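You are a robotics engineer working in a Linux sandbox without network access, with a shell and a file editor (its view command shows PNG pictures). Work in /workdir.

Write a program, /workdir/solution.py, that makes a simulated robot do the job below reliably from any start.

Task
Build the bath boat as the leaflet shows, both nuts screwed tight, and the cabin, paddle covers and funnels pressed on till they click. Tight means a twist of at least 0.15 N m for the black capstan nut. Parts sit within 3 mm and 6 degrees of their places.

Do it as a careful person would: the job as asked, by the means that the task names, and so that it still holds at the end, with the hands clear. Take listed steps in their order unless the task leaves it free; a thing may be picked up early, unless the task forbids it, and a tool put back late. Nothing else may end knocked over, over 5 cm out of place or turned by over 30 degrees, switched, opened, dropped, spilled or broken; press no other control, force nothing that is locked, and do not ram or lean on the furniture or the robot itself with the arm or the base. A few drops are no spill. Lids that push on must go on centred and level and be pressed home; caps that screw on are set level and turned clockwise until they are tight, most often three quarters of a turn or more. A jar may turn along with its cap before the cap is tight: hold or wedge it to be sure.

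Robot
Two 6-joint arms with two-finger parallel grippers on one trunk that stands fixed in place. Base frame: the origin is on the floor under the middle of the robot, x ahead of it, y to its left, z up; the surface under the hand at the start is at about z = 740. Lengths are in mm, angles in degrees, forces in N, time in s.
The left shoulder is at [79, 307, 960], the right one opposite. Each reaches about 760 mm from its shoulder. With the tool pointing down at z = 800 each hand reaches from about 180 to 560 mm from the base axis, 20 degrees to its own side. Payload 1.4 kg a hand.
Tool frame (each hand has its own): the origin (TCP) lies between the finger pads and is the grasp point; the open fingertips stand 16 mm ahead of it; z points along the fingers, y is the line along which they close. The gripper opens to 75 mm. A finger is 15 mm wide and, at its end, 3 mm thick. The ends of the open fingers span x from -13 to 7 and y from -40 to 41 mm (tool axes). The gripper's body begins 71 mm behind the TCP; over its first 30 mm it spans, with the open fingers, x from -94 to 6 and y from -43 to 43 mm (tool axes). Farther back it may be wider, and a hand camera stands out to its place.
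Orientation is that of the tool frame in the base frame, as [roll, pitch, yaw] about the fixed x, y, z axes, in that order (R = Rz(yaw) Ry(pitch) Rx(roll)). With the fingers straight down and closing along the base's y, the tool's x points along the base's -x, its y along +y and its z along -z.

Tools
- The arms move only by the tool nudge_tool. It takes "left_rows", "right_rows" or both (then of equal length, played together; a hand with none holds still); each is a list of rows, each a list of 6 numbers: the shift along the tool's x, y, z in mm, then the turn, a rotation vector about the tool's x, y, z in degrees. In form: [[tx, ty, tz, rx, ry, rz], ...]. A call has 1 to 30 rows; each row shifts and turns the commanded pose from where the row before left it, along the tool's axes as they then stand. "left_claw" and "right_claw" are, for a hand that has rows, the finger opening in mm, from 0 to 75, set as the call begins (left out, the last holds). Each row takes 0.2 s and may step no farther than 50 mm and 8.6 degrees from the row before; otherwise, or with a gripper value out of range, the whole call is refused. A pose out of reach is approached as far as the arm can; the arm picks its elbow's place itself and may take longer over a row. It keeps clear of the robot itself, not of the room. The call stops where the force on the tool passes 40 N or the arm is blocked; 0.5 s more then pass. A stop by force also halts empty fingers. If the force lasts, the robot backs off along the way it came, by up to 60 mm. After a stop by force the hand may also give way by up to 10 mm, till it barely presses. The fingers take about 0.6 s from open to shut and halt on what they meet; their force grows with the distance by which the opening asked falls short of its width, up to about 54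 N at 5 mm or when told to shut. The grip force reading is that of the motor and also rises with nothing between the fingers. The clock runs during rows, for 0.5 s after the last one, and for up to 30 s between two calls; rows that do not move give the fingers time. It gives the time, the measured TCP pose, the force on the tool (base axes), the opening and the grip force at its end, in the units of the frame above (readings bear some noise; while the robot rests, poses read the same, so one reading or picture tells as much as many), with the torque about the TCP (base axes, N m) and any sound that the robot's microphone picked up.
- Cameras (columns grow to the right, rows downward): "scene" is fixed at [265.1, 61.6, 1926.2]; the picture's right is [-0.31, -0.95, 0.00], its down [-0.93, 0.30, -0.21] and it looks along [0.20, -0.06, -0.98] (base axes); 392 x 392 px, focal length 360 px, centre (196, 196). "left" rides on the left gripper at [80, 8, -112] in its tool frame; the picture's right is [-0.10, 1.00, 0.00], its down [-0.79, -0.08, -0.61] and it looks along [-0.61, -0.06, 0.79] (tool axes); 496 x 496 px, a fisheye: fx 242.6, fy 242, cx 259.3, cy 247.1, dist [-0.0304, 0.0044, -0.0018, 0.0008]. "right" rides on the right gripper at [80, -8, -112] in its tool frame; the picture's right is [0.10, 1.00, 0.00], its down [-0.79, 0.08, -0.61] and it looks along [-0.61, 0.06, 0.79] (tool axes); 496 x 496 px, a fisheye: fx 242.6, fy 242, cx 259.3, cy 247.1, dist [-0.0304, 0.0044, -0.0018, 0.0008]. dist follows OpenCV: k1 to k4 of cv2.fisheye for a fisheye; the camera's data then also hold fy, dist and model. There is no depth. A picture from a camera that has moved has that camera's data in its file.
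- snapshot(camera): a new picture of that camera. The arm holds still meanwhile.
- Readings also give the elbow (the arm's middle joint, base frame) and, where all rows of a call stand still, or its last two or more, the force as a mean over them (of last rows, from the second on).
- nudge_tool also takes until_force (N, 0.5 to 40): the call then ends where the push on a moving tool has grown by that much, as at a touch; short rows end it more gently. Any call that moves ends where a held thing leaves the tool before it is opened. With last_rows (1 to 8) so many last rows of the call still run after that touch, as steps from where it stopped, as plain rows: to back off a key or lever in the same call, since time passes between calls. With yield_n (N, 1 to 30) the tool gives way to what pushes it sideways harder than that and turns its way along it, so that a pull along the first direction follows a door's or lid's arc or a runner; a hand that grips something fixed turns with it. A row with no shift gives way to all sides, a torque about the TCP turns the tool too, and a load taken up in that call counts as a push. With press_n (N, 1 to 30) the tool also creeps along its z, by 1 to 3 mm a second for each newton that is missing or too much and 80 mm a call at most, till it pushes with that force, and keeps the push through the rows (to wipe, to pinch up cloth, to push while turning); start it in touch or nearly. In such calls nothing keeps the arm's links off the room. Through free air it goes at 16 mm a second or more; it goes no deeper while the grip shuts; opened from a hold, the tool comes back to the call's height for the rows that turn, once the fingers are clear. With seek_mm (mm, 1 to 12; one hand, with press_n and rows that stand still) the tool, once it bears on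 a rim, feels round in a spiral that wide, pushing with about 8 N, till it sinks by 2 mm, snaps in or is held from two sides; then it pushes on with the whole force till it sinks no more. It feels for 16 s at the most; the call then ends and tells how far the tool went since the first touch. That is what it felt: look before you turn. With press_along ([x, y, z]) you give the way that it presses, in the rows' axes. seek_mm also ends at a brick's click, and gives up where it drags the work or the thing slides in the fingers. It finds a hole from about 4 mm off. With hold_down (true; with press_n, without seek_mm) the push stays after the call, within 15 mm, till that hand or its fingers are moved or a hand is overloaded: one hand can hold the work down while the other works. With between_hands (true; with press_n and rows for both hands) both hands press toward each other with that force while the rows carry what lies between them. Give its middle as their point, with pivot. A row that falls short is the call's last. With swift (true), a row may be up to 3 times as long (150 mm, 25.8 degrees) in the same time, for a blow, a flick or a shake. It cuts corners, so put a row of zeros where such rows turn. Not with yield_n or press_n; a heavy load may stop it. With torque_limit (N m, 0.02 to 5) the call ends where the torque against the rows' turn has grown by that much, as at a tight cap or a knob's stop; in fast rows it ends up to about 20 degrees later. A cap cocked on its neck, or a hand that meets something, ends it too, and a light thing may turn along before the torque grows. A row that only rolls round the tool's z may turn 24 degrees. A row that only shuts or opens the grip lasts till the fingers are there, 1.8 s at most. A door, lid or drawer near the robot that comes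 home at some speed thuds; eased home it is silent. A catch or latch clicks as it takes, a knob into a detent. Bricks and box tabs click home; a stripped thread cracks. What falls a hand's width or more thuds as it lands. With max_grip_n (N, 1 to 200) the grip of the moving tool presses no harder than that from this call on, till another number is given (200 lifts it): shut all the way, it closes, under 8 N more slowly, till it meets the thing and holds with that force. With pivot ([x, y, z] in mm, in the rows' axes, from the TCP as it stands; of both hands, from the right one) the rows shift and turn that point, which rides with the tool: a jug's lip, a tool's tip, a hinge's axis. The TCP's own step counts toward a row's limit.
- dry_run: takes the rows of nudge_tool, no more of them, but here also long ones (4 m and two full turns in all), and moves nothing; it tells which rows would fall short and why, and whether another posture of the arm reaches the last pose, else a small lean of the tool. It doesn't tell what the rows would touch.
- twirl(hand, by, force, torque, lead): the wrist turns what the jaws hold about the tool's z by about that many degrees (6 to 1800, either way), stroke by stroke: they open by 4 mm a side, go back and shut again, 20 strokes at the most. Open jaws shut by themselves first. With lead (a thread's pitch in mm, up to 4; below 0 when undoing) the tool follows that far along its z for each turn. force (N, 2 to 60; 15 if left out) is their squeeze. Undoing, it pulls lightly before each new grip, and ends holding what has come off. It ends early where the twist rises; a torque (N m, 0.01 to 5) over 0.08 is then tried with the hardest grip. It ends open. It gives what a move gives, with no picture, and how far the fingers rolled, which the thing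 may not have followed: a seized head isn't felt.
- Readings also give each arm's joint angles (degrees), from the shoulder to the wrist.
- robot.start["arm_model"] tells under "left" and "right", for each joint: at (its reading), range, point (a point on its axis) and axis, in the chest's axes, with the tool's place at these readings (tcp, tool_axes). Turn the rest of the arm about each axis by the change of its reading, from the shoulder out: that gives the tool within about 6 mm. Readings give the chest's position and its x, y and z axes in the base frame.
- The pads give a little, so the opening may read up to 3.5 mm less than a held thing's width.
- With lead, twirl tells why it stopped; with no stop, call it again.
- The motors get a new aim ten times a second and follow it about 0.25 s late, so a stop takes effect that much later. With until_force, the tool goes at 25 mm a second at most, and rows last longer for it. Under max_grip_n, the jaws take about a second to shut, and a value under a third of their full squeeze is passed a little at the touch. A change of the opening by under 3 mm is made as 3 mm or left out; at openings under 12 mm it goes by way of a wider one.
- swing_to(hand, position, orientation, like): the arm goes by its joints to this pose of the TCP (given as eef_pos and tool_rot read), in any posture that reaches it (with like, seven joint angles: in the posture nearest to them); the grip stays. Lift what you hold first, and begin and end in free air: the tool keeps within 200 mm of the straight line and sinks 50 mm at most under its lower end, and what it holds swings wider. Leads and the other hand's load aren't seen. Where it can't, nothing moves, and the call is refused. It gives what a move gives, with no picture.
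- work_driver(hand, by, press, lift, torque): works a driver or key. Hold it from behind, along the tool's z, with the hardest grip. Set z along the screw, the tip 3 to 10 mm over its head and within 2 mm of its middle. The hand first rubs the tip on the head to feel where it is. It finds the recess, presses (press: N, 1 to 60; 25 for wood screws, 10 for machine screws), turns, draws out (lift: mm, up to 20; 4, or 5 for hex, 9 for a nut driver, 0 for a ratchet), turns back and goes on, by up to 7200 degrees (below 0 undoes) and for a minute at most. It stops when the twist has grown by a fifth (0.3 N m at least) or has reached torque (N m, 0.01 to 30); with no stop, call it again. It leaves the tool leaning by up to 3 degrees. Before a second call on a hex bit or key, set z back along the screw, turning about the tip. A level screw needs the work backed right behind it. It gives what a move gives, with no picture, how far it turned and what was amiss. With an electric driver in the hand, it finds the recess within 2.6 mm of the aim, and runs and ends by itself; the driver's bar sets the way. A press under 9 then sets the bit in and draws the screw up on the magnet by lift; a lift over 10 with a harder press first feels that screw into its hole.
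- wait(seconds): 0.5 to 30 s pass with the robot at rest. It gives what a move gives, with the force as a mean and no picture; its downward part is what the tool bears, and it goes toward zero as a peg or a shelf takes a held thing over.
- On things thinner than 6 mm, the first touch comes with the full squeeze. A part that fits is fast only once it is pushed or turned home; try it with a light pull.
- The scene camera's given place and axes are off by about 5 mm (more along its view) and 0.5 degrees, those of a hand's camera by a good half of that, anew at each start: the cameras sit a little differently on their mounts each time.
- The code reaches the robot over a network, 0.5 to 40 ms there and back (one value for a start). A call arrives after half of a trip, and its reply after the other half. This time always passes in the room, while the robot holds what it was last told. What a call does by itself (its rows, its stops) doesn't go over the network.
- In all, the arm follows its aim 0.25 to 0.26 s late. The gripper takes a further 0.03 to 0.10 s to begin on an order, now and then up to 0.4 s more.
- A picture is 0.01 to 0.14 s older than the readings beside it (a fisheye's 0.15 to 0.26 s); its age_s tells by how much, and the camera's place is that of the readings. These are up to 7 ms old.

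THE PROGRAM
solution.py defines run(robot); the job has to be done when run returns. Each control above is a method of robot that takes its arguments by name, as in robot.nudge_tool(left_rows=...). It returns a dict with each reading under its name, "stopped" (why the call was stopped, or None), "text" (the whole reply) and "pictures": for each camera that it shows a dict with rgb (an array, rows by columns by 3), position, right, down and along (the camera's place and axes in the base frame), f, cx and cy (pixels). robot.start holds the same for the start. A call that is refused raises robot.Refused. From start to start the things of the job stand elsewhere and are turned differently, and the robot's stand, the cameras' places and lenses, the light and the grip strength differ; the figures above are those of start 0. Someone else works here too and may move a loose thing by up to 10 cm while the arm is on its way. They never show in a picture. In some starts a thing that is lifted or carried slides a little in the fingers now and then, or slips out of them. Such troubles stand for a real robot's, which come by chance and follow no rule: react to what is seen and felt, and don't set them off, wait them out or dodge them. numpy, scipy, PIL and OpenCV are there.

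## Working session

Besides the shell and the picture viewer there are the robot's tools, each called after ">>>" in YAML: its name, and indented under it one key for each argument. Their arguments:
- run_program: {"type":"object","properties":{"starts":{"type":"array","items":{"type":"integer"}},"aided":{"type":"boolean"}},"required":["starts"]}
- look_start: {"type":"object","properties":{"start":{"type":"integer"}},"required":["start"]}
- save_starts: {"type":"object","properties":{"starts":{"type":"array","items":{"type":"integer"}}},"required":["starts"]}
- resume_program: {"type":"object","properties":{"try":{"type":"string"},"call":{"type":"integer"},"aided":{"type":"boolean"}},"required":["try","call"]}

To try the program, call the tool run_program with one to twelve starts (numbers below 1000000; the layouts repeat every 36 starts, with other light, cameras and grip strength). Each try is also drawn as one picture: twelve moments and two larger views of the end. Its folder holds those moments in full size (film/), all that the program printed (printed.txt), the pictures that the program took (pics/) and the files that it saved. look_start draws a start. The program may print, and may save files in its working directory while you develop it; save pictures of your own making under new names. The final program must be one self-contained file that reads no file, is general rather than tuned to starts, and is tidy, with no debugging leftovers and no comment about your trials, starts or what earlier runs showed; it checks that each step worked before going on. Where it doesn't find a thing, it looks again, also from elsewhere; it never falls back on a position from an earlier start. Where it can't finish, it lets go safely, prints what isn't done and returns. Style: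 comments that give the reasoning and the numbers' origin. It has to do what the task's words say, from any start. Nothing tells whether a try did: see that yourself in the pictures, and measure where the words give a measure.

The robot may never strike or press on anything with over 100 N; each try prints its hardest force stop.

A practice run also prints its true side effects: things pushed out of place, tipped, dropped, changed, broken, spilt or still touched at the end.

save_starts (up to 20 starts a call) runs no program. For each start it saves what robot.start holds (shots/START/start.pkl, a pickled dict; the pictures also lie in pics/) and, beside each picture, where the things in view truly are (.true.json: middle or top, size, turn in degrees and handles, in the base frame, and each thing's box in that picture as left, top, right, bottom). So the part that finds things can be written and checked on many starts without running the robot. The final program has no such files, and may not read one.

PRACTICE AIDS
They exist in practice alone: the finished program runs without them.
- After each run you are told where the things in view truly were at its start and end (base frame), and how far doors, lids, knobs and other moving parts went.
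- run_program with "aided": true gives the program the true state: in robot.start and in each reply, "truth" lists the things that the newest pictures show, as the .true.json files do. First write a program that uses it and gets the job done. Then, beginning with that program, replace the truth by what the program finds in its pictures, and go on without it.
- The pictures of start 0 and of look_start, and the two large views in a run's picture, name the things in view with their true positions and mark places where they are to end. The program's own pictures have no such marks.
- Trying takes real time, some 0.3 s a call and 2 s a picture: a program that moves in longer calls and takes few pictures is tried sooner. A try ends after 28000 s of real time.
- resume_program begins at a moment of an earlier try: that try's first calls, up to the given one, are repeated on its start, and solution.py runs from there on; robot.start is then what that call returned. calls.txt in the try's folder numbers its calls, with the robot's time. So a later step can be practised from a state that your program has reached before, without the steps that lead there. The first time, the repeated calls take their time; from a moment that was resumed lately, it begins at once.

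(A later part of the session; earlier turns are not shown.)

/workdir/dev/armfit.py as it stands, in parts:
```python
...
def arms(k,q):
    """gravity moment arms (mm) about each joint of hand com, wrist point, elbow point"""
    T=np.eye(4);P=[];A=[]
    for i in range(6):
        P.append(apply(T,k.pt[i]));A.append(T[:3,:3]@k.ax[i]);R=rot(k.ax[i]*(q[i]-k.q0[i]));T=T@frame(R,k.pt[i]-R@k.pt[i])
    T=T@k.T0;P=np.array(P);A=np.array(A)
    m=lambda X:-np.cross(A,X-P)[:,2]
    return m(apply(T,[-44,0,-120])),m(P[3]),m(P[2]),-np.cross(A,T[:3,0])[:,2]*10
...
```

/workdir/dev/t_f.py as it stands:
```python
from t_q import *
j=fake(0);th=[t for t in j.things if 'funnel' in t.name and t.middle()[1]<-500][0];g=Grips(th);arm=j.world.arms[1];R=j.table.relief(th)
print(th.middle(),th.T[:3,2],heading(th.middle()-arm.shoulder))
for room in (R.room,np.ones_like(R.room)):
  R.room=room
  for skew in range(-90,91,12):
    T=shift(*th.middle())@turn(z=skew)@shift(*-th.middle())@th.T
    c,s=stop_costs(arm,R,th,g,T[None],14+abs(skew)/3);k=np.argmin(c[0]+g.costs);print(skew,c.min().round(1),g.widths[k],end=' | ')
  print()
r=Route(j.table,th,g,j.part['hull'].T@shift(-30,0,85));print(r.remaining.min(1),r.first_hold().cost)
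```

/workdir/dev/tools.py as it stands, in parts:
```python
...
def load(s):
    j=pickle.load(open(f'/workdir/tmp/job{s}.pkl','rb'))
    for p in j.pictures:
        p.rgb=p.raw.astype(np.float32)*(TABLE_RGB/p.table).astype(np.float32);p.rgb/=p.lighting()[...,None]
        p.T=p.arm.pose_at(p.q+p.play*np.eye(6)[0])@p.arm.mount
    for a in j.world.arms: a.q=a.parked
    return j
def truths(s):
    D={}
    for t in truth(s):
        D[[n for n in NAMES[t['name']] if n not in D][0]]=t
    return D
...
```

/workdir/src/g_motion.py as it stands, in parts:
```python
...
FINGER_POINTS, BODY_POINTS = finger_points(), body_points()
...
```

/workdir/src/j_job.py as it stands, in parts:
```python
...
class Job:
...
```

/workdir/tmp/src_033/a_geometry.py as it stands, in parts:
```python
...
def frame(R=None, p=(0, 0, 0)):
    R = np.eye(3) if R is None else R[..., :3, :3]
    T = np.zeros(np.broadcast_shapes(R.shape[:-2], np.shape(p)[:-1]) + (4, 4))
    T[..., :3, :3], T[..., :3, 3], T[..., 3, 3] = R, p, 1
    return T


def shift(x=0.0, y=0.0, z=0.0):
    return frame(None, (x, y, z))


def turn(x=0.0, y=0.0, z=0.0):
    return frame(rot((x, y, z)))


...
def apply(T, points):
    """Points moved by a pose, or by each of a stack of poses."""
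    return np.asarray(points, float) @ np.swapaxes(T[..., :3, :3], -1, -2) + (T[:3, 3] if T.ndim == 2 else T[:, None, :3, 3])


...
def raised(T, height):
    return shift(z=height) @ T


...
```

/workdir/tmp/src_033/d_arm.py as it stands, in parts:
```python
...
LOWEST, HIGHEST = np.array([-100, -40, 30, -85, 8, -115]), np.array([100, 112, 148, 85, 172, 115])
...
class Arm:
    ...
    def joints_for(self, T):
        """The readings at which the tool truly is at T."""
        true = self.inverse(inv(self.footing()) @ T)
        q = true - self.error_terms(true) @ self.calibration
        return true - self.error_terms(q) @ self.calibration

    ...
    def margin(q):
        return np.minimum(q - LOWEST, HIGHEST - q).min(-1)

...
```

```bash
cd /workdir && cat src/i_hands.py
```

```text
from h_plan import *

# ------------------------------------------------------------------ handling

SQUEEZE = 30   # N: holds the heaviest part ten times over, and is harmless to hard plastic
PITCH = 1.25   # of the posts' M8 thread
TIGHT = 0.27   # N m: the 0.15 asked for, and more than the joints' friction can add to the reading


class Hands:
    """Takes, lays down and fits parts, aiming by the hand's own camera."""

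    def __init__(self, world, table, boat):
        self.world, self.table, self.boat = world, table, boat
        self.watcher = None   # the idle arm, while its camera is on the work
        self.untried = {}     # for each slot, how little each aim has been tried

    def use(self, arm, aim=None):
        """Only one arm works at a time; the other waits, raised, on its own side."""
        for other in sorted(self.world.arms, key=lambda other: other is not self.watcher):
            other.aimed = None
            if (other is not arm or other is self.watcher) and np.abs(other.q - other.parked).max() > 5:
                travel(other, self.table.relief(), other.pose_at(other.parked))
        self.watcher = None
        if arm:
            arm.aimed = aim

    def clicked(self):
        """Whether a click was heard since the last part was brought to the boat."""
        return any(arm.clicks for arm in self.world.arms)

    # ---- looking

    def see(self, arm, *things, unsettled=None):
        """Take a picture and fit these things in it, in this order. Returns the fits of those that were found."""
        world, found = self.world, {}
        picture = world.look(arm)
        for thing in things:
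            if thing.holder is arm:
                world.jostle([thing], 0.2, 0.3)
                upsets = [world.sliding([thing], 3, 6), world.sliding([thing], 6, 25)]
            elif thing.holder:
                upsets = [world.sliding([thing], 3, 6)]
            elif thing is unsettled:
                upsets = [world.spread(thing, [4, 4, 6, 8, 8, 6])]
            elif thing not in self.boat:
                upsets = [world.sliding([thing], 8, 10), world.spread(thing, [5, 5, 5, 12, 12, 8])]
            else:
                upsets = [] if set(found) & set(self.boat) else [world.sliding(self.boat, 8, 4)]
            fit = world.observe(picture, thing, 0.56, upsets)
            if fit:
                found[thing] = fit
        return found

    def landmarks(self, base):
        """The big parts of the boat, and the base; the deck first, as it hides most of the hull."""
        return sorted((thing for thing in self.boat if thing is base or thing.name in ('hull', 'deck', 'roof')),
                      key=lambda thing: thing.name != 'deck')

    def sees_boat(self, arm, base):
        """Look at the held part and the boat, with both cameras if they are there. Whether enough of the boat showed."""
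        held = [arm.held] * bool(arm.held)
        fits = list(self.see(arm, *held, *self.landmarks(base)).items())
        if self.watcher:
            fits += self.see(self.watcher, *self.landmarks(base), *held).items()
        return sum(fit.length for thing, fit in fits if thing in self.boat) > 100

    def check_boat(self, arm, base):
        if not self.sees_boat(arm, base):
            self.landmarks(None)[0].lost = True
            raise Setback('the boat is not where it was')

    def approach(self, arm, T, base, claw=None, poses=()):
        """Go to a pose over the boat, and make sure where the boat is. Given the poses to come, the other camera joins in."""
        world, relief = self.world, self.table.relief()
        travel(arm, relief, T, claw)
        world.jostle(self.boat, 2, 0.7)
        if poses:
            world.jostle([arm.held], 1.5, 1)
            path = vantage(world, relief, arm, base, poses)
            if path is not None:
                self.watcher = world.other(arm)
                self.watcher.follow(path, 75)
        self.check_boat(arm, base)

    # ---- taking and laying down

    def close_in(self, arm, thing, tool, claw):
        """Come near a thing on the table, looking at it from two distances. tool gives the pose for a distance."""
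        self.use(arm, tool(0))
        travel(arm, self.table.relief(), tool(BACK_OFF), claw)
        depth = apply(thing.T, thing.shape.corners)[:, 2].max() - apply(tool(0), (0, 0, 16))[2]
        for back in (BACK_OFF, np.clip(depth + 4, 18, 32)):
            arm.settle(tool(back), back / 5, turn_tolerance=3)
            self.world.jostle([thing], 1.5, 1.5)
            if not self.see(arm, thing):
                thing.lost = True
                raise Setback(f'the {thing.name} is not where it was')

    def pick(self, thing, hold):
        arm, world = hold.arm, self.world

        def tool(back):
            middle = apply(thing.T, hold.middle)
            return shift(*middle) @ turn(z=hold.skew) @ shift(*-middle) @ thing.T @ hold.pose @ shift(z=-back)
        self.close_in(arm, thing, tool, hold.opening)
        arm.settle(tool(0), 1.2, turn_tolerance=1.5, tries=3)
        if arm.force[2] > 5 and (arm.pose() - tool(0))[2, 3] > 4:
            world.jostle([thing], 3, 3)
            raise Setback(f'a finger has come down on top of the {thing.name}')
        T = inv(arm.pose()) @ thing.T
        arm.grip(0, max_grip_n=SQUEEZE)
        if not max(hold.width - 5, 1.5) < arm.opening < hold.width + 2 + abs(hold.skew) / 3:
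            world.jostle([thing], 4, 8)
            raise Setback(f'the fingers missed the {thing.name}')
        # The fingers centre the pinch between them and turn it square to themselves.
        middle = apply(T, hold.middle)
        closing = T[:3, :3] @ hold.pose[:3, 1]
        square = frame(rot(unit(np.cross(closing, [0, 1, 0])) * angle_between(closing, [0, 1, 0])))
        pinch = middle * [1, 0, 1]
        world.place(thing, shift(*pinch) @ square @ shift(*-middle) @ T, [1.5, 0.5, 1, 1, 1.5, 1.5], arm, pinch)
        arm.held, arm.pinch, arm.span, arm.planned = thing, pinch, arm.opening, hold
        arm.step_to(raised(arm.pose(), 35), learn=False, speed=0.2)
        self.see(arm, thing)

    def let_go(self, arm):
        """Book the held thing as standing where it is now."""
        thing, arm.held = arm.held, None
        self.world.place(thing, thing.pose(), LYING)

    def release(self, arm):
        """Open by 5 mm a side, which no part has anything in the way of, and back off along the fingers."""
        self.let_go(arm)
        arm.grip(arm.opening + 10)
        arm.step_to(arm.pose() @ shift(z=-BACK_OFF), learn=False, speed=0.25)
        arm.swing(arm.command)

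    def put_down(self, thing, T):
        arm, relief = thing.holder, self.table.relief()
        self.use(arm, T @ inv(thing.T))
        travel(arm, relief, raised(arm.aimed, 20))
        self.see(arm, thing)
        tool = T @ inv(thing.T)
        if np.isinf(hold_costs(arm, relief, raised(tool, 3)[None], arm.opening + 10)[0]):
            # It has turned in the fingers, and the hand has no room to follow: let it down on a corner.
            tool = raised(arm.aimed, max(TABLE_Z - apply(arm.aimed @ thing.T, thing.shape.corners)[:, 2].min(), -2))
        arm.settle(raised(tool, 5), 2.5, turn_tolerance=2)
        arm.step_to(raised(tool, -2.5), learn=False, speed=0.1)
        self.release(arm)
        self.world.place(thing, laid_flat(thing, thing.T, thing.rests), LYING)
        thing.lost = not self.see(arm, thing)

    def drag(self, things, arm, touch, way):
        """Slide things along with 6 N on their top: the rubber fingertips grip far better than the table does."""
        first = things[0]
        if first in self.boat:
            self.use(arm, first.T @ touch)
            self.approach(arm, raised(arm.aimed, 30), None, 40)
        else:
            self.close_in(arm, first, lambda back: first.T @ touch @ shift(z=-back), 40)
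        arm.grip(0)
        arm.settle(first.T @ touch, 1.5, tries=2)
        arm.push(arm.command, 6)
        arm.sweep(shift(*way) @ arm.pose(), force=6)
        for thing in things:
            thing.T = shift(*way) @ thing.T
        arm.step_to(raised(arm.pose(), 45), learn=False, speed=0.25)

    # ---- fitting

    def insert(self, thing, slot, base, symmetry):
        """Slide a held part onto its place.

        The parts have about 0.6 mm of play, and the arm lands as far off from stroke to stroke.
        So it tries with a light touch till the part sinks; rubbing or pressing would drag the boat.
        """
        arm, world = thing.holder, self.world

        def seat():
            return base.T @ slot.T @ symmetry

        def tool(height):
            return raised(seat(), height) @ inv(thing.T)

        def offset():   # under load, the arm bends and reads too low
            return thing.pose()[:3, 3] - seat()[:3, 3] + 0.4 * max(arm.force[2], 0) * UP

        def look():
            self.sees_boat(arm, base)
            if np.linalg.norm(twist_to(held, thing.T)[3:]) > 10:
                raise Setback(f'the {thing.name} has turned in the fingers')

        def slide_home():
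            """Whether the part goes all the way, rather than tipping or slipping in the fingers."""
            for _ in range(5):
                if offset()[2] > slot.rest + 1.5 and arm.force[2] < 7:
                    arm.go_on(min(offset()[2] - slot.rest + 2, 14), 0)
                    print('   home', offset(), arm.force)   # dbg
            if arm.force[2] > 4:   # or the hand would spring down as it lets go
                arm.swing(arm.q)
            world.jostle(self.boat, 1, 0.4)
            world.jostle([thing], 1, 2)
            self.sees_boat(arm, base)
            print('   there', offset(), twist_to(seat(), thing.pose())[3:], arm.force)   # dbg
            return (self.clicked() or offset()[2] - slot.rest < min(0.5 * (slot.depth - slot.rest), 6)
                    and np.linalg.norm(offset()[:2]) < 3 and np.linalg.norm(twist_to(seat(), thing.pose())[3:5]) < 7)
        self.use(arm, tool(0))
        held, arm.clicks, world.other(arm).clicks = thing.T, 0, 0
        # It comes from the side that is away from whatever stands next to its place: first high enough for
        # the other camera to see it over the hull's side, then low enough not to land on that neighbour.
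        shifts = 5 * about(2, np.arange(0, 360, 15))[..., 0]
        heights = self.table.relief().over(load_points(arm, frame(None, shifts) @ tool(slot.depth + 8)), 6)
        aside = 8 * unit(shifts[heights > 0].sum(0).round())
        self.approach(arm, shift(*aside) @ tool(max(slot.depth + 18, 36)), base, None,
                      [tool(slot.depth), tool(0), tool(slot.depth + 30), tool(0) @ shift(z=-BACK_OFF)])
        if aside.any():
            arm.step_to(shift(*aside) @ tool(slot.depth + 8), learn=False, speed=0.2)
        aims = np.mgrid[-3:3.1:0.25, -3:3.1:0.25].reshape(2, -1).T
        chance = (1 + (aims ** 2).sum(1) / 0.6) ** -2.0   # of the part being truly centred when it seems to be there
        # Misses before a setback count half: some of the error lies in the boat's place, and some in the grip.
        untried = self.untried[slot] = np.sqrt(self.untried.get(slot, np.ones(len(aims))))
        way = arm.way_down(tool(slot.depth + 3), aside / 2)
        print('   aside', aside, way)   # dbg
        lead = way * DEAD_BAND
        for attempt in range(20):
            aim = aims[np.argmax(chance * untried)]
            new = arm.come_down(shift(*aim) @ tool(slot.depth + 3), way, lead)
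            if np.linalg.norm(arm.force) > 9:
                raise Setback(f'something is in the way of the {thing.name}')
            if np.linalg.norm(arm.force) < 3.5:
                lead = new if lead is None else lead + (new - lead) / min(attempt + 1, 3)
            look()
            print('   hover', aim, offset() - slot.depth * UP, twist_to(seat(), thing.pose())[3:], arm.force)   # dbg
            if offset()[2] > slot.depth - 2.3:
                here, meant = (np.exp(-0.5 * ((aims - place) ** 2).sum(1) / 0.55 ** 2) for place in (offset()[:2], aim))
                if (chance * untried) @ (here - 0.15 * meant) < 0 or offset()[2] > slot.depth + 10:
                    continue
                untried *= 1 - 0.6 * here
                arm.go_on(offset()[2] - slot.depth + 5.5, way)
                print('   down', offset() - slot.depth * UP, arm.force)   # dbg
            if offset()[2] < slot.depth - 2.3:
                if slide_home():
                    arm.clashes = world.other(arm).clashes = 0
                    return
                arm.step_to(raised(arm.pose(), slot.depth + 8 - offset()[2]), learn=False, speed=0.15)
                look()
            world.jostle(self.boat, 0.3, 0.1)
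        raise Setback(f'the {thing.name} does not go on')

    def screw(self, nut, slot, base):
        """Turn a nut down its post, stroke by stroke, till it is tight.

        The hand presses down meanwhile: unweighted, the boat would turn along at 0.06 N m.
        """
        world, seat = self.world, base.T @ slot.T
        gap = np.clip(nut.T[2, 3] - seat[2, 3], slot.rest / 2, slot.rest)   # its height is hard to see, black as it is

        def tool(yaw, height=0.0):   # the fingertips reach to 6 mm from the nut's underside
            return frame(about(2, yaw) @ DOWN, apply(base.T @ slot.T, (0, 0, gap + 22 + height)))
        # The longest stroke that an arm has room for, with 20 degrees to spare; it spans whole ribs of the nut.
        costs = np.array([hold_costs(arm, self.table.relief(nut), tool(np.arange(0, 360, 5)), 36) for arm in world.arms])
        costs = np.array([np.max([np.roll(costs, k, axis=1) for k in range(9 * ribs + 5)], axis=0) + 12 / ribs for ribs in (1, 2, 3, 4)])
        if np.isinf(costs.min()):
            raise OutOfReach(f'no hand stands upright over the {nut.name}')
        ribs, which, k = np.unravel_index(np.argmin(costs), costs.shape)
        arm, start, stroke = world.arms[which], 5 * k, 45 * (ribs + 1)
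        print('   screw', arm.side, start, stroke, costs.min(), gap)   # dbg
        self.use(arm)
        self.approach(arm, tool(start, 36), base, 44)
        arm.settle(tool(start, 25), 2, tries=3)
        for count in range(3600 // stroke):
            arm.settle(tool(start), 1.5, tries=3)
            if arm.force[2] > 8:
                raise Setback(f'a finger has come down on top of the {nut.name}')
            arm.follow([arm.command] * 2 + [arm.q + arm.spring(arm.q, 13)], claw=0, max_grip_n=SQUEEZE)
            if abs(arm.opening - 26) > 4:
                raise Setback(f'the fingers missed the {nut.name}')
            # No stroke is quite centred, so each walks the boat off a little; the next one brings it back.
            way = np.clip((seat - tool(0))[:3, 3], -7, 7) * [1, 1, 0] - PITCH * stroke / 360 * UP
            tight = count == 0 and gap <= slot.rest / 2 and self.tighten(arm)   # after a setback it may be down already
            try:
                if not tight:
                    arm.sweep(frame(tool(start - stroke), arm.pose()[:3, 3] + way), -stroke, 13, torque_limit=0.1)
            except Setback:
                tight = self.tighten(arm)
            turned = wrap(start - heading(-arm.pose()[:, 0]) - 100) + 100
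            print('   stroke', round(turned), arm.force, arm.torque, arm.opening, arm.pose()[:3, 3] - tool(0)[:3, 3], way)   # dbg
            gap = 0 if tight else max(gap - PITCH * turned / 360, 0)
            world.tie(nut, base, raised(base.T @ slot.T, gap), [0.2] * 6)
            if tight:
                arm.grip(40)
                arm.step_to(raised(arm.pose(), 45), learn=False, speed=0.25)
            else:
                arm.sweep(frame(tool(start), np.r_[arm.pose()[:2, 3], tool(0, 3)[2, 3]]), turned, claw=40)
            world.jostle(self.boat, 4, 3)
            self.check_boat(arm, base)
            if tight:
                return arm
        raise Setback(f'the {nut.name} does not get tight')

    def tighten(self, arm):
        """Wind on in small steps. The twist must show both in the reading and in how far the last joint trails."""
        arm.follow([arm.command, arm.q + arm.spring(arm.q, 15)], claw=0, max_grip_n=200)
        T, start = arm.pose(), arm.q - arm.joints_for(arm.pose())
        angle = twist = 0.0
        while twist <= TIGHT and angle < (9 if twist < 0.08 else 24):
            angle += 3 if twist < 0.17 else 1.5   # a tight nut takes up to 0.08 N m more with each degree
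            q = start + arm.joints_for(twisted(T, np.r_[0, 0, 0, -angle * UP]))
            arm.follow([q + arm.spring(q, 15 + angle / 4)])
            twist = min(arm.torque[2], ((arm.command - arm.q - DEAD_BAND) * STIFFNESS)[5])
            print('   tighten', angle, round(twist, 2), arm.torque[2], arm.force)   # dbg
        arm.swing(arm.q)
        return twist > TIGHT

    def press(self, thing, spot):
        """Press on a spot with shut fingertips, harder and harder, till it clicks."""
        relief, arms = self.table.relief(), self.world.arms
        T = np.array([self.table.touches(arm, apply(thing.T, spot), 30) for arm in arms])
        costs = np.array([hold_costs(arm, relief, raised(poses, 4), 0) for arm, poses in zip(arms, T)]) + 16 * (1 + T[..., 2, 2])
        if np.isinf(costs.min()):
            raise OutOfReach(f'no hand gets at the {thing.name}')
        which, k = np.unravel_index(np.argmin(costs), costs.shape)
        arm, offset = arms[which], T[which, k, :3, 3] - apply(thing.T, spot)

        def tool(height):
            return frame(T[which, k], apply(thing.T, spot) + offset + height * UP)
        self.use(arm, tool(0))
        self.approach(arm, tool(25), thing, 40)
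        arm.grip(0)
        way = arm.way_down(tool(3), 4 * unit(apply(thing.T, spot) - apply(self.boat[0].T, (-10, 0, 0))) * ('cover' in thing.name))
        lead = arm.come_down(tool(3), way, way * DEAD_BAND)
        self.sees_boat(arm, thing)
        if np.linalg.norm(twist_to(arm.pose(), tool(3))[:2]) > 1.5:
            arm.come_down(tool(3), way, lead)
        arm.go_on(8, way)
        touch = arm.command
        for force in (10, 18, 25, 31, 35):
            arm.push(touch, force)
            print('   pushed', arm.side, force, apply(arm.pose(), (0, 0, 16)) - apply(thing.T, spot), arm.force)   # dbg
            if self.clicked():
                break
        arm.push(touch, 0)
        arm.step_to(tool(45), learn=False, speed=0.25)
        arm.grip(50)
        if not self.clicked():
            raise Setback(f'the {thing.name} does not click')

    def regroup(self):
        """After a setback: note what didn't work, and get the hands clear, the watching one first."""
        for arm in sorted(self.world.arms, key=lambda arm: arm is not self.watcher):
            if arm.held and (arm.opening < 1.5 or 'left the tool' in str(arm.reply['stopped'])):
                arm.held.lost = True
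                self.let_go(arm)
            if arm.aimed is not None:
                arm.failed.append(arm.aimed)
            if arm.held:
                arm.planned.failures += 1
            with suppress(Setback):
                if arm is self.watcher:
                    travel(arm, self.table.relief(), arm.pose_at(arm.parked))
                    self.watcher = None
                elif arm.pose()[2, 3] < TABLE_Z + 160:
                    arm.swing(arm.q)
                    if not arm.held:
                        arm.grip(arm.opening + 12)
                    arm.follow(np.clip(arm.joints_for(raised(arm.pose() @ shift(z=-15), 20)[None]), LOWEST, HIGHEST), speed=0.2)
```

```bash
cd /workdir && cat src/b_parts.py
```

```text
from a_geometry import *

# --------------------------------------------------------------------- parts
# All dimensions were measured in close-up pictures. Each part has its origin in the middle of
# its underside (the wheels: on their axle), with x towards the bow and z up as in the finished boat.

PLAN = [(-150, 37), (85, 37), (115, 28), (137.4, 13.8), (150, 0), (137.4, -13.8), (115, -28), (85, -37), (-150, -37)]
INSIDE = [(-146, 33), (84.4, 33), (113.3, 24.3), (134.8, 10.7), (144.6, 0), (134.8, -10.7), (113.3, -24.3), (84.4, -33),
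          (-146, -33)]
RIM, DECK, CABIN, ROOF = 39.7, 5.8, 34.0, 5.0   # heights
POSTS, PEGS = (-86.0, 74.0), (-30.0, -2.0)      # x of the hull's threaded posts and of the cabin's pegs
SOCKET = (84.2, 25.0)                           # where the mast stands on the wooden holder
LEAN = np.tan(30 * RAD)                         # how far the leaflet leans back for each mm of height

# A finger's sections: z, x of its back and of its front, thickness.
FINGER = ((16, -5.9, 6.3, 2.7), (-11, -25.9, 6.6, 7.3), (-45.8, -46, 6.7, 21.5), (-57, -65, 9.5, 22.4))


def hull_shape():
    s = Shape(1.5).prism(PLAN, 0, RIM, BLUE).box(-184, -150, -6.6, 6.6, 26, RIM, BLUE).prism(INSIDE, 3.8, RIM, None)
    s.box(-178.3, -153.7, -2.7, 2.7, 26, RIM, None)
    s.box(-13.8, -6.2, 33, 37, 27.7, RIM, None).box(-13.8, -6.2, -37, -33, 27.7, RIM, None)
    s.box(2.7, 59.3, -12.3, 12.3, 3.8, 9.8, BLUE).box(5.2, 56.8, -9.8, 9.8, 3.8, 9.8, None)
    for x in POSTS:
        s.cylinder(x, 0, 6.9, 3.8, 38.9, BLUE).cylinder(x, 0, 3.8, 38.9, 60, BLUE)
    return s.finish()


def deck_shape():
    s = Shape(1.5).prism(PLAN, 0, DECK, BROWN).box(-48.4, 36.4, -15, 15, DECK, 17.6, BROWN)
    s.cylinder(-127, 0, 5.4, DECK, 20.7, BROWN)
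    s.cylinder(112, 0, 7.4, DECK, 19.6, BROWN).cylinder(112, 0, 4.1, DECK, 19.6, None)
    for x, y, post in ((-25, 29.5, POSTS[0]), (5, 29.5, POSTS[1])):
        s.cylinder(x, y, 2.9, DECK, 14.2, BROWN).cylinder(x, -y, 2.9, DECK, 14.2, BROWN).cylinder(post, 0, 4.6, 0, DECK, None)
    return s.finish()


def rudder_shape():
    return Shape().box(-11.5, 11.5, -1.4, 1.4, 0, 35.1, YELLOW).box(-13.5, 13.5, -6.4, 6.4, 35.1, 47, YELLOW).finish()


def wheels_shape():
    s = Shape().cylinder(0, 0, 3, -39, 39, ORANGE, turn(x=90)).cylinder(0, 0, 6.7, -13.8, 13.8, ORANGE, turn(x=90))
    for side in (90, -90):   # the paddles may stand at any angle, so the space they sweep has no set colour
        s.cylinder(0, 0, 23.5, 42.3, 54, GLARE, turn(x=side), False).cylinder(0, 0, 24, 39, 42.3, ORANGE, turn(x=side))
    return s.finish()


def bar_shape():
    return Shape().box(-24.6, 24.6, -8.6, 8.6, 0, 19.5, STEEL).finish()


def nut_shape():
    return Shape().cylinder(0, 0, 13, 0, 19, BLACK).cylinder(0, 0, 4, 0, 19, None).finish()


def cabin_shape():
    s = Shape().box(-47, 47, -19.5, 19.5, 0, CABIN, WHITE).box(-43.7, 43.7, -16.2, 16.2, 0, CABIN - 3, None)
    for x in PEGS:
        s.cylinder(x, 0, 3.8, CABIN, 53, WHITE)
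    for x in range(-34, 35, 17):
        for side in (90, -90):
            s.cylinder(0, 0, 3.7, 19.5, 19.8, PANE, shift(x, 0, 23) @ turn(x=side))
    return s.finish()


def cover_shape(colour):
    arch = [(-31, 0), (-25.7, 11), (-11.9, 18.1), (11.9, 18.1), (25.7, 11), (31, 0)]
    return Shape().box(-28, 28, 3.6, 18.3, 0, 16.5, colour).prism(arch, 18.25, -3.6, colour, turn(x=90)).finish()


def roof_shape():
    s = Shape().box(-53, 53, -24, 24, 0, ROOF, TEAL).box(21.9, 42.1, -10.1, 10.1, ROOF, 15.7, TEAL)
    for x in PEGS:
        s.cylinder(x - 1, 0, 4.6, 0, ROOF, None)
    return s.finish()


def funnel_shape():
    return Shape().cylinder(0, 0, 10.5, 0, 32.3, YELLOW).cylinder(0, 0, 10.5, 32.3, 42, BLACK).cylinder(0, 0, 4.3, 0, 42, None).finish()


def wheelhouse_shape():
    s = Shape().box(-14, 14, -14, 14, 0, 25.5, CREAM).box(-15.5, 15.5, -15.5, 15.5, 25.5, 28, CREAM)
    for angle in range(0, 360, 90):
        s.box(14, 14.3, -9, 9, 12.2, 21.1, PANE, turn(z=angle))
    return s.finish()


def ring_shape():
    return Shape().torus(12.4, 5.1, 5.1, STRIPED).finish()


def mast_shape():
    s = Shape().cylinder(0, 0, 3.5, 0, 72, WHITE).cylinder(0, 0, 8, 45.7, 57, PURPLE)
    return s.cylinder(0, 0, 4.5, 72, 79, YELLOW, outlined=False).finish()


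def holder_shape():
    """The wooden stand of the wheels and the mast, with its origin on the table under the wheels."""
    s = Shape(1.5).box(-38, 113, -41, 41, 0, 8, WOOD).box(68, 98, -26, -15, 8, 26, WOOD)
    for y in (-25, 25):
        s.box(-10, 10, y - 3, y + 3, 8, 40, WOOD).box(-4, 4, y - 3, y + 3, 31, 40, None)
    return s.cylinder(*SOCKET, 7.3, 8, 22, WOOD).cylinder(*SOCKET, 4.1, 8, 22, None).finish()


def leaflet_shape():
    """An A3 card that leans on a prop, with its origin where its face meets the table; a little wider, to be safe."""
    return Shape(20).prism([(-3, 0), (270 * LEAN - 3, 270), (175, 270), (210, 0)], -222, 222, GLARE, turn(x=90)).finish()


def hand_shapes(opening):
    """The fingers, and the gripper's body as far as it hides things from the camera."""
    fingers = Shape(1.5)
    for side in (1, -1):
        rings = [[(x, side * (opening / 2 + y), z) for x, y in ((back, 0), (front, 0), (front, thick), (back, thick))]
                 for z, back, front, thick in FINGER]
        for low, high in zip(rings, rings[1:]):
            fingers.loft(low, high, HAND)
    return fingers.finish()


HAND_BODY = Shape(20).box(-94, 9, -62, 62, -240, -54, HAND).finish()
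HAND_CAMERA = Shape(20).box(9, 105, -30, 30, -150, -92, HAND).finish()


def resting(shape, R):
    """The pose in which a shape, turned by R, lies on the plane z = 0 with its middle over the origin."""
    middle = apply(R, shape.middle)
    return shift(-middle[0], -middle[1], -apply(R, shape.corners)[:, 2].min()) @ R


class Thing:
    """A body with a pose: in the base frame, or in the tool's frame while an arm holds it.

    colours: those that give it away in a picture. rests: the ways it is laid down; tumbles: those it may fall into.
    folds: how often it looks the same in a turn about its own z (0: round). perch: its height on the holder.
    pinches: where the fingers can take it, as (middle, the axis they close along, width, how poor a hold that is).
    """

    def __init__(self, name, shape, colours=(), pinches=(), rests=(turn(),), tumbles=(), folds=1, perch=0.0):
        self.name, self.shape, self.colours, self.pinches, self.folds = name, shape, colours, pinches, folds
        self.rests, self.tumbles = ([resting(shape, R) for R in ways] for ways in (rests, tumbles))
        self.perches = [raised(resting(shape, turn()), perch)] * bool(perch)
        self.stands = self.perches or self.rests   # how it is looked for
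        self.symmetries = np.array([turn(z=angle) for angle in np.arange(0, 360, 360 / (folds or 36))])
        if name == 'wheels':
            self.symmetries = np.array([turn(y=angle) @ S for angle in range(0, 360, 15) for S in self.symmetries])
        side = np.sort(shape.high - shape.low)
        self.least = 0.04 * side[1] * side[2] if name in ('mast', 'life ring') else 0.15 * side[0] * side[2]
        self.T, self.holder, self.states, self.lost, self.tumbled = None, None, None, False, False

    def pose(self):
        return self.holder.pose() @ self.T if self.holder else self.T

    def middle(self):
        return apply(self.pose(), self.shape.middle)

    def axle(self):
        """The direction about which it can roll as it lies; zero if it can't."""
        return self.T[:3, 2] * (not self.folds and abs(self.T[2, 2]) < 0.5)


def kit():
    X, Y, Z = 0, 1, 2
    level, port, starboard, keel_up = (turn(x=angle) for angle in (0, -90, 90, 180))
    nut = nut_shape(), [BLACK], [((0, 0, 13), X, 26, 0), ((0, 0, 9.5), Z, 19, 1)], [level], [starboard], 0
    funnel = (funnel_shape(), [YELLOW], [((0, 0, z), X, 21.2, cost) for z, cost in ((31, 0), (14, 2), (38, 4), (4, 4))]
              + [((0, 0, 21), Z, 42, 1)], [level, starboard], [keel_up], 0)
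    # High up, where a cover's arch is narrower than its block; the farther outboard, the more room beside the cabin.
    cover = ([((0, y, z), X, 56, cost) for y, z, cost in ((9, 15.5, 0), (6, 15.5, 0.15), (3, 15.5, 0.5), (12, 8, 2))]
             + [((0, 0, 11), Y, 36.5, 0.3), ((0, 0, 9), Z, 18.1, 1)], [level], [port, starboard, keel_up])
    return [
        Thing('hull', hull_shape(), [BLUE], [((x, y, 30), Y, 4, 0) for x in (-26, 6) for y in (-35, 35)]),
        Thing('deck', deck_shape(), [BROWN],
              [((-8, 0, 14), Y, 30, 0)] + [((-10, y, 12.8), X, 35.8, 2) for y in (-29.5, 29.5)]),
        Thing('wheels', wheels_shape(), [ORANGE], [((0, 0, 0), X, 12.8, 0)], folds=2, perch=10),
        Thing('rudder', rudder_shape(), [YELLOW], [((0, 1.7, 42.7), X, 27, 0)], [turn(x=82)], folds=2),
        Thing('cabin', cabin_shape(), [WHITE], [((0, 0, 28), Y, 39, 0), ((-16, 0, 47), X, 35.6, 1)]
              + [((15, y, CABIN / 2), Z, CABIN, 1) for y in (-14, 14)], [level, starboard, port]),
        Thing('green cover', cover_shape(GREEN), [GREEN], *cover),
        Thing('red cover', cover_shape(RED), [RED], *cover),
        # On its back the roof rests on its block and its aft edge. Stood nearly on end, it falls right side up.
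        Thing('roof', roof_shape(), [TEAL], [((31.6, 0, 12), axis, 20.2, 0) for axis in (X, Y)] + [((42, 0, 2.5), Y, 48, 2)],
              tumbles=[turn(y=188), turn(y=-82)]),
        Thing('first nut', *nut),
        Thing('second nut', *nut),
        Thing('first funnel', *funnel),
        Thing('second funnel', *funnel),
        Thing('life ring', ring_shape(), [RED], [((0, 0, 5.1), X, 35, 0)], folds=0),
        Thing('mast', mast_shape(), [PURPLE], [((0, 0, 51.3), X, 16, 0)], [turn(x=85)], folds=0, perch=8),
        Thing('ballast bar', bar_shape(), [STEEL], [((0, 0, 15), Y, 17.6, 0), ((0, 0, 15), X, 50, 0.5)], folds=2),
        Thing('wheelhouse', wheelhouse_shape(), [CREAM], [((0, 0, 25), X, 31, 0), ((0, 0, 8), X, 28, 2)],
              tumbles=[turn(x=87), keel_up], folds=4),
        Thing('holder', holder_shape()),
        Thing('leaflet', leaflet_shape())]


class Slot:
    """Where a part belongs: its pose on the part below, and how far it slides down to get there.

    A part that clicks has a spot to press on, right over what it clicks onto.
    """

    def __init__(self, part, base, T, depth, spot=None):
        self.part, self.base, self.T, self.depth, self.spot = part, base, T, depth, spot
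        self.screws = 'nut' in part
        self.rest = 7.5 if self.screws else 2 if spot else 0   # the last of the way, which takes turning or pressing


# The leaflet's steps, in its order.
SLOTS = (
    Slot('rudder', 'hull', shift(-166, 0, RIM - 34.6), 34.6),
    Slot('wheels', 'hull', shift(-10, 0, 30.8), 33),
    Slot('ballast bar', 'hull', shift(31, 0, 3.8), 6),
    Slot('deck', 'hull', shift(z=RIM), 20.3),
    Slot('first nut', 'hull', shift(POSTS[0], 0, RIM + DECK), 14.5),
    Slot('second nut', 'hull', shift(POSTS[1], 0, RIM + DECK), 14.5),
    Slot('cabin', 'deck', shift(-6, 0, DECK), 12, (11, 0, CABIN)),
    Slot('green cover', 'deck', shift(-10, -40.4, DECK), 8.7, (0, 10, 16.5)),
    Slot('red cover', 'deck', shift(-10, 40.4, DECK) @ turn(z=180), 8.7, (0, 10, 16.5)),
    Slot('roof', 'cabin', shift(1, 0, CABIN), 19),
    Slot('first funnel', 'cabin', shift(PEGS[0], 0, CABIN + ROOF), 14, (0, 0, 42)),
    Slot('second funnel', 'cabin', shift(PEGS[1], 0, CABIN + ROOF), 14, (0, 0, 42)),
    Slot('wheelhouse', 'roof', shift(32, 0, ROOF), 11),
    Slot('life ring', 'deck', shift(-127, 0, DECK), 13),
    Slot('mast', 'deck', shift(112, 0, DECK), 14))
```

```bash
cd /workdir && cat src/g_motion.py; cd dev; export OMP_NUM_THREADS=1; time python3 t_f.py
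```

```text
from f_search import *

# -------------------------------------------------------------------- motion

SHELF = 145     # the hand keeps this far ahead, off the shelf under the robot's chest
CELL, CORNER, GRID = 2.0, np.array([100.0, -760.0]), (400, 760)   # the map of the table


def finger_points():
    """Points all over the shut fingers, closest together near their tips."""
    z = np.array([16, 13, 10, 6, 2, -3, -8, -14, -20, -27, -34, -41, -49, -57, -68.0])
    sections = np.array(FINGER)[::-1]
    front, thick = (np.interp(z, sections[:, 0], sections[:, k]) for k in (2, 3))
    back = np.interp(z, [-54, -11, 4, 16], [-94, -28.2, -17.1, -5.9])   # their backs flare out, unseen by the hand's camera
    return np.vstack([np.c_[back + a * (front - back), side * (0.01 + b * thick), z]
                      for side in (1, -1) for a in (0, 0.33, 0.67, 1) for b in (0, 1)])


def body_points():
    """Points on the gripper's body and on its camera, which stands out by 15 mm beyond its lens."""
    def skin(low, high, step):
        grid = np.stack(np.meshgrid(*[np.linspace(a, b, int((b - a) / step) + 2) for a, b in zip(low, high)]), -1).reshape(-1, 3)
        return grid[((grid == low) | (grid == high)).any(1)]
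    camera = apply(shift(80, 0, -112) @ turn(y=-37.7), skin((-17, -28, -25), (17, 28, 5), 20))
    return np.vstack([skin((-94, -46, -205), (8, 46, -71), 30), camera])


FINGER_POINTS, BODY_POINTS = finger_points(), body_points()


def fingers_at(T, opening):
    """The fingers' points for a stack of poses, with one opening or one for each."""
    spread = np.sign(FINGER_POINTS[:, 1:2]) * np.reshape(opening, (-1, 1, 1)) / 2
    return apply(T, FINGER_POINTS) + spread * T[:, None, :3, 1]


def cells(points):
    index = np.rint((points[..., :2] - CORNER) / CELL).astype(int)
    return np.clip(index[..., 0], 0, GRID[0] - 1), np.clip(index[..., 1], 0, GRID[1] - 1)


def grown(image, mm):
    size = 2 * int(mm / CELL) + 1
    return cv2.dilate(image, cv2.getStructuringElement(cv2.MORPH_ELLIPSE, (size, size)))


def convex_region(points):
    mask = np.zeros(GRID, np.uint8)
    return cv2.fillConvexPoly(mask, cv2.convexHull(np.stack(cells(points)[::-1], -1).astype(np.int32)), 1)


def depth_in(mask):
    """How far each cell lies inside a region, in mm."""
    return CELL * cv2.distanceTransform(mask.astype(np.uint8), cv2.DIST_L2, 5)


class Relief:
    """The heights of these things over the table's map; endless outside the room."""

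    def __init__(self, things, room):
        self.height = np.full(GRID, TABLE_Z, np.float32)
        for thing in things:
            i, j = cells(apply(thing.T, thing.shape.corners))
            i, j = np.mgrid[i.min():i.max() + 1, j.min():j.max() + 1].reshape(2, -1)
            eye, R = thing.middle() + 1e5 * UP, thing.T[:3, :3]
            rays = unit(np.c_[CORNER + CELL * np.c_[i, j], 0 * i + TABLE_Z] - eye)
            top = eye[2] + rays[:, 2] * thing.shape.cast(apply(inv(thing.T), eye), rays @ R, UP @ R)[0]
            self.height[i, j] = np.maximum(self.height[i, j], top)
        self.room, self.grown = room, {mm: grown(self.height, mm) for mm in (2, 6, 14)}
        self.leaflet = next((thing.T for thing in things if thing.name == 'leaflet'), None)

    def over(self, points, margin):
        """The least height of each set of points over whatever lies within the margin beside them."""
        return (points[..., 2] - self.grown[margin][cells(points)]).min(-1)

    def admits(self, arm, T):
        """For a stack of poses: whether the gripper's body is clear of things, walls and the other hand."""
        points = apply(T, BODY_POINTS)
        inside = self.room[cells(points)] & (points[..., 0] > SHELF) & (arm.sign * points[..., 1] > -260)
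        return inside.all(-1) & (self.over(points, 14) > 5)


def load_points(arm, T):
    """Points on the hand and on what it holds, for a stack of poses."""
    points = [apply(T, BODY_POINTS), fingers_at(T, arm.opening)]
    if arm.held:
        points.append(apply(T @ arm.held.T, np.vstack([arm.held.shape.skeleton, arm.held.shape.corners])))
    return np.concatenate(points, axis=1)


def arm_points(arm, T):
    """Fewer of those points, and some round the links from the elbow on, which are about 60 mm thick."""
    joints = arm.chain(arm.joints_for(T))[1]
    axis = np.concatenate([np.linspace(joints[:, 2], joints[:, 3], 7, axis=1), joints[:, 3:5].mean(1, keepdims=True)], axis=1)
    return np.concatenate([load_points(arm, T)[:, ::2]] + [axis + 30 * way for way in np.r_[np.eye(3), -np.eye(3)]], axis=1)


def skirting(arm, leaflet, T):
    """The leaflet is too tall to pass over. A row of poses that comes within 30 mm of it is drawn back before its plane."""
    x, y, z = apply(inv(leaflet), load_points(arm, T)).T
    depth = np.maximum(x - LEAN * z + 30, 0)
    if not (depth * (np.abs(y) < 245))[:, 1:-1].any():
        return T
    back = frame(None, -np.outer(depth.max(0), leaflet[:3, 0])) @ T
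    return np.concatenate([np.linspace(T[0], back[0], 4), back[1:-1], np.linspace(back[-1], T[-1], 4)])


def way_to(arm, relief, goal):
    """The joints' path to a pose: up as far as the things along the way call for, across by the joints, and down."""
    start, end = arm.q, arm.joints_for(goal)
    count = int(np.abs((end - start) * [1, 1, 1, 1, 1, 0.6]).max() / 3.5) + 2
    T = arm.pose_at(np.linspace(start, end, count))
    if relief.leaflet is not None:
        T = skirting(arm, relief.leaflet, T)
    points = load_points(arm, T)
    lowest = points[..., 2].min(1)
    lack = np.minimum(20 - relief.over(points, 14), TABLE_Z + 150 - lowest)   # the finished boat is 127 mm high
    if np.linalg.norm((T[-1] - T[0])[:2, 3]) > 80:   # a part may have been moved unseen; the tallest stands 53 mm high
        lack = np.maximum(lack, TABLE_Z + 68 - lowest)
    lift = np.maximum((lowest + lack).max() - lowest, 0) * (lack.max() > 0)
    T[1:-1, 0, 3] += np.maximum(SHELF + 60 - points[1:-1, :, 0].min(1), 0)

    def upright(pose, height):
        return [raised(pose, h) for h in np.linspace(0, height, int(height / 20) + 2)]
    poses = np.array(upright(T[0], lift[0])[1:] + [raised(*pair) for pair in zip(T[1:-1], lift[1:-1])]
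                     + upright(T[-1], lift[-1])[::-1])
    path, wanted = np.clip(arm.joints_for(poses), LOWEST, HIGHEST), load_points(arm, poses)[..., 2].min(1)
    for _ in range(12):   # where the joints don't get as high with that posture of the hand, the shoulder makes up for it
        path[:, 1] -= np.maximum(wanted - load_points(arm, arm.pose_at(path))[..., 2].min(1), 0) / 12
    return path


def travel(arm, relief, goal, claw=None):
    arm.follow(way_to(arm, relief, goal), claw, speed=0.7 if arm.held else 1.0)


def viewpoints(arm, target, distance, count=800):
    """Tool poses from which the camera sees the target from that distance, just beyond the fingertips."""
    pitch, side, roll = np.random.default_rng(0).uniform((130, -30, -100), (200, 30, 100), (count, 3)).T
    R = about(2, heading(target - arm.shoulder) + 0 * roll) @ about(1, pitch) @ about(0, side) @ about(2, roll)
    T = frame(R, target - R @ apply(arm.mount, distance * unit([0, -0.4, 1])))
    return T[arm.margin(arm.joints_for(T)) > 4]


def vantage(world, relief, arm, base, poses):
    """A path for the idle arm to where its camera sees the part in this arm's hand go onto its base, or None.

    One camera can't tell depth to a millimetre, so the two lines of sight should cross at right angles.
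    The idle arm keeps 62 mm from this one in all of its poses, of which the first is the one to be seen;
    more if the robot has found that too little.
    """
    watcher, thing = world.other(arm), arm.held
    apart = 62 + 20 * (arm.clashes + watcher.clashes)
    target = apply(poses[0] @ thing.T, thing.shape.middle)
    busy = cKDTree(arm_points(arm, np.array(poses)).reshape(-1, 3))

    def clear(T):
        return np.isinf(busy.query(arm_points(watcher, T), distance_upper_bound=apart)[0]).all(1)
    q = np.random.default_rng(0).uniform(LOWEST + 3, HIGHEST - 3, (60000, 6))
    q[:, 0] = heading(target - watcher.shoulder) + 20 * watcher.sign + 0.4 * q[:, 0]
    T = watcher.pose_at(q[np.abs(q[:, 1:4].sum(1) - 150) < 55])
    camera = T @ watcher.mount
    sight = target - camera[:, :3, 3]
    crossing = np.linalg.norm(np.cross(unit(sight), unit(target - (poses[0] @ arm.mount)[:3, 3])), axis=1)
    merit = crossing * np.minimum(-unit(sight)[:, 2], 0.5) / np.maximum(np.linalg.norm(sight, axis=1), 170)
    merit *= ((unit(sight) * camera[:, :3, 2]).sum(1) > 0.78) & (T[:, 2, 3] > TABLE_Z + 40)
    k = np.argsort(-merit)[:min(1200, (merit > 0).sum())]
    k = k[relief.admits(watcher, T[k]) & (relief.over(fingers_at(T[k], 75), 14) > 25) & clear(T[k])
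          & (apply(T[k], BODY_POINTS)[..., 0].min(1) > 190)]
    k = k[::1 + len(k) // 160][:80]
    scene = [(thing.shape, poses[0] @ thing.T), (base.shape, base.T)]
    scene += [(shape, poses[0]) for shape in (world.fingers_of(arm), HAND_BODY, HAND_CAMERA)]
    scene += [(other.shape, other.T) for other in world.things if other.T is not None and other not in (thing, base)
              and np.linalg.norm(other.middle() - target) < other.shape.radius + 100]
    own = [(shape, inv(watcher.mount)) for shape in (world.fingers_of(watcher), HAND_BODY)]
    lens = world.lenses[watcher.side]
    notes = {}   # dbg
    for i in k:   # the length of outline that would show, of the part and of its base
        lens.T = camera[i]
        seen = [(shape, inv(lens.T) @ pose) for shape, pose in scene]
        lengths = [Edges(lens, *seen[n], own + seen[:n] + seen[n + 1:], 4).weight.sum() + 1 for n in (0, 1)]
        merit[i] *= min(lengths) / (min(lengths) + 100)
        notes[i] = np.round(lengths)   # dbg
    for i in k[np.argsort(-merit[k])][:30]:
        path = way_to(watcher, relief, T[i])
        if clear(watcher.pose_at(path)).all():
            print('   vantage', len(k), notes[i], crossing[i].round(2), int(np.linalg.norm(sight[i])), int(-sight[i, 2]))   # dbg
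            return path
    print('   no vantage', len(k))   # dbg
    return None
[ 654.   -578.    750.45] [-0.16  0.99  0.  ] -25.072822667706397
-90 inf 21.2 | -78 inf 21.2 | -66 inf 21.2 | -54 inf 21.2 | -42 inf 21.2 | -30 inf 21.2 | -18 inf 21.2 | -6 inf 21.2 | 6 inf 21.2 | 18 inf 21.2 | 30 inf 21.2 | 42 inf 21.2 | 54 inf 21.2 | 66 2.6 21.2 | 78 2.6 21.2 | 90 inf 21.2 | 
-90 inf 21.2 | -78 inf 21.2 | -66 inf 21.2 | -54 inf 21.2 | -42 inf 21.2 | -30 inf 21.2 | -18 inf 21.2 | -6 inf 21.2 | 6 inf 21.2 | 18 inf 21.2 | 30 inf 21.2 | 42 inf 21.2 | 54 inf 21.2 | 66 2.6 21.2 | 78 2.6 21.2 | 90 inf 21.2 | 
[1.84 0.34] inf
real	0m55.749s
user	0m54.588s
sys	0m0.815s
```

```bash
cd /workdir/dev; export OMP_NUM_THREADS=1; cat > t_r.py <<'E'
from t_q import *
rows=[]
for s in range(20):
    try: TR=truths(s)
    except Exception as e: print(s,e);continue
    st=pickle.load(open(f'/workdir/shots/{s}/start.pkl','rb'))
    j=Job(SimpleNamespace(start=st))
    for n,t in TR.items():
        c=np.array(t['centre']);d=min(np.linalg.norm((c-a.shoulder)[:2]) for a in j.world.arms)
        rows.append((d,s,n,c.round(),t.get('tilt')))
rows.sort(key=lambda r:-r[0])
for r in rows[:25]: print(round(r[0]),*r[1:])
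print([(round(r[0]),r[1],r[4]) for r in rows if 'funnel' in r[2]])
arm=j.world.arms[1];print(arm.shoulder,LOWEST,HIGHEST)
for lean in range(35,66,3):
    r=np.arange(500,720,1.);T=shift(*arm.shoulder[:2],750.5)@turn(z=-25)@frame(None,np.outer(r,[1,0,0]))@turn(y=180-lean)@shift(z=-13.5)
    m=arm.margin(arm.joints_for(T));m2=arm.margin(arm.joints_for(raised(T,45)))
    print(lean,r[m>3].max(),r[m>0].max(),r[m2>3].max(),apply(T[0],BODY_POINTS)[:,2].min().round(1)-740)
E
python3 t_r.py; grep -n "def margin" -A12 ../src/d_arm.py; grep -n "def joints_for" -A32 ../src/d_arm.py
```

```text
709 11 red cover [751. 139. 749.] 0
707 19 rudder [ 766. -340.  745.] 82
697 16 second funnel [701. -26. 751.] 90
673 8 mast [ 733. -316.  787.] 0
670 8 deck [695.  87. 751.] 0
661 7 wheelhouse [ 719. -247.  754.] 0
661 8 wheels [ 717. -230.  774.] 15
661 1 wheelhouse [687. -92. 754.] 0
660 14 second nut [710. 188. 749.] 0
659 16 mast [ 713. -214.  787.] 0
656 19 deck [ 686. -103.  751.] 0
656 0 second funnel [ 654. -578.  751.] 90
654 13 second funnel [ 710. -226.  751.] 90
635 16 wheels [ 674. -136.  774.] 15
635 0 roof [660.  94. 748.] 0
634 6 rudder [658. -90. 745.] 82
633 17 deck [655. -83. 751.] 0
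624 15 second nut [679. 218. 749.] 0
619 6 ballast bar [ 674. -222.  750.] 0
616 7 deck [599.   1. 751.] 0
609 11 deck [ 642. -119.  751.] 0
607 19 second funnel [ 667. -305.  751.] 90
604 16 first funnel [616. -63. 751.] 90
601 0 deck [ 650. -187.  751.] 0
592 4 second funnel [ 641. -185.  751.] 90
[(697, 16, 90), (656, 0, 90), (654, 13, 90), (607, 19, 90), (604, 16, 90), (592, 4, 90), (567, 8, 90), (545, 12, 90), (514, 5, 90), (514, 3, 90), (503, 11, 90), (484, 3, 90), (459, 1, 90), (444, 0, 90), (425, 7, 90), (416, 15, 90), (398, 10, 90), (390, 17, 90), (379, 2, 90), (360, 15, 90), (359, 12, 90), (358, 9, 90), (344, 8, 90), (343, 14, 90), (338, 2, 90), (336, 6, 90), (336, 7, 90), (334, 19, 90), (313, 18, 90), (308, 6, 90), (307, 17, 90), (296, 1, 90), (281, 9, 90), (274, 4, 90), (267, 10, 90), (267, 13, 90), (267, 5, 90), (263, 11, 90), (258, 18, 90), (221, 14, 90)]
[  60.  -300.1  959.9] [-100  -40   30  -85    8 -115] [100 112 148  85 172 115]
35 636.0 638.0 632.0 49.700000000000045
38 649.0 651.0 645.0 42.39999999999998
41 660.0 663.0 657.0 35.10000000000002
44 672.0 674.0 670.0 27.700000000000045
47 683.0 685.0 681.0 20.200000000000045
50 693.0 695.0 692.0 12.700000000000045
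53 703.0 705.0 703.0 4.7999999999999545
56 712.0 714.0 713.0 -4.2000000000000455
59 719.0 719.0 719.0 -13.200000000000045
62 719.0 719.0 719.0 -22.200000000000045
65 719.0 719.0 719.0 -31.0
113:    def margin(q):
114-        return np.minimum(q - LOWEST, HIGHEST - q).min(-1)
115-
116-    def pose(self):
117-        return twisted(self.pose_at(self.q + self.play * np.eye(6)[0]), self.wobble)
118-
119-    # ---- calls
120-
121-    def read_pose(self, reply):
122-        return frame(Rotation.from_euler('xyz', reply[self.side + '_tool_rot'], degrees=True).as_matrix(),
123-                     reply[self.side + '_eef_pos'])
124-
125-    def listen(self, reply):
106:    def joints_for(self, T):
107-        """The readings at which the tool truly is at T."""
108-        true = self.inverse(inv(self.footing()) @ T)
109-        q = true - self.error_terms(true) @ self.calibration
110-        return true - self.error_terms(q) @ self.calibration
111-
112-    @staticmethod
113-    def margin(q):
114-        return np.minimum(q - LOWEST, HIGHEST - q).min(-1)
115-
116-    def pose(self):
117-        return twisted(self.pose_at(self.q + self.play * np.eye(6)[0]), self.wobble)
118-
119-    # ---- calls
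120-
121-    def read_pose(self, reply):
122-        return frame(Rotation.from_euler('xyz', reply[self.side + '_tool_rot'], degrees=True).as_matrix(),
123-                     reply[self.side + '_eef_pos'])
124-
125-    def listen(self, reply):
126-        self.clicks += any(word in str(reply.get('heard')) for word in ('snap', 'click'))
127-
128-    def read(self, reply):
129-        q = self.inverse(self.read_pose(reply))
130-        self.play = np.clip(self.play - (q - self.q)[0], -YAW_PLAY, YAW_PLAY)
131-        self.travelled += np.abs(q - self.q).max()
132-        self.q, self.opening, self.reply = q, reply[self.side + '_grip_width'], reply
133-        self.listen(reply)
134-        self.force = np.array(reply.get(self.side + '_mean force', reply[self.side + '_force']))
135-        self.torque = reply[self.side + '_torque']
136-
137-    def swing(self, q):
138-        """Go by the joints. This sets the commanded pose outright, so it also brings my copy of it in step."""
```

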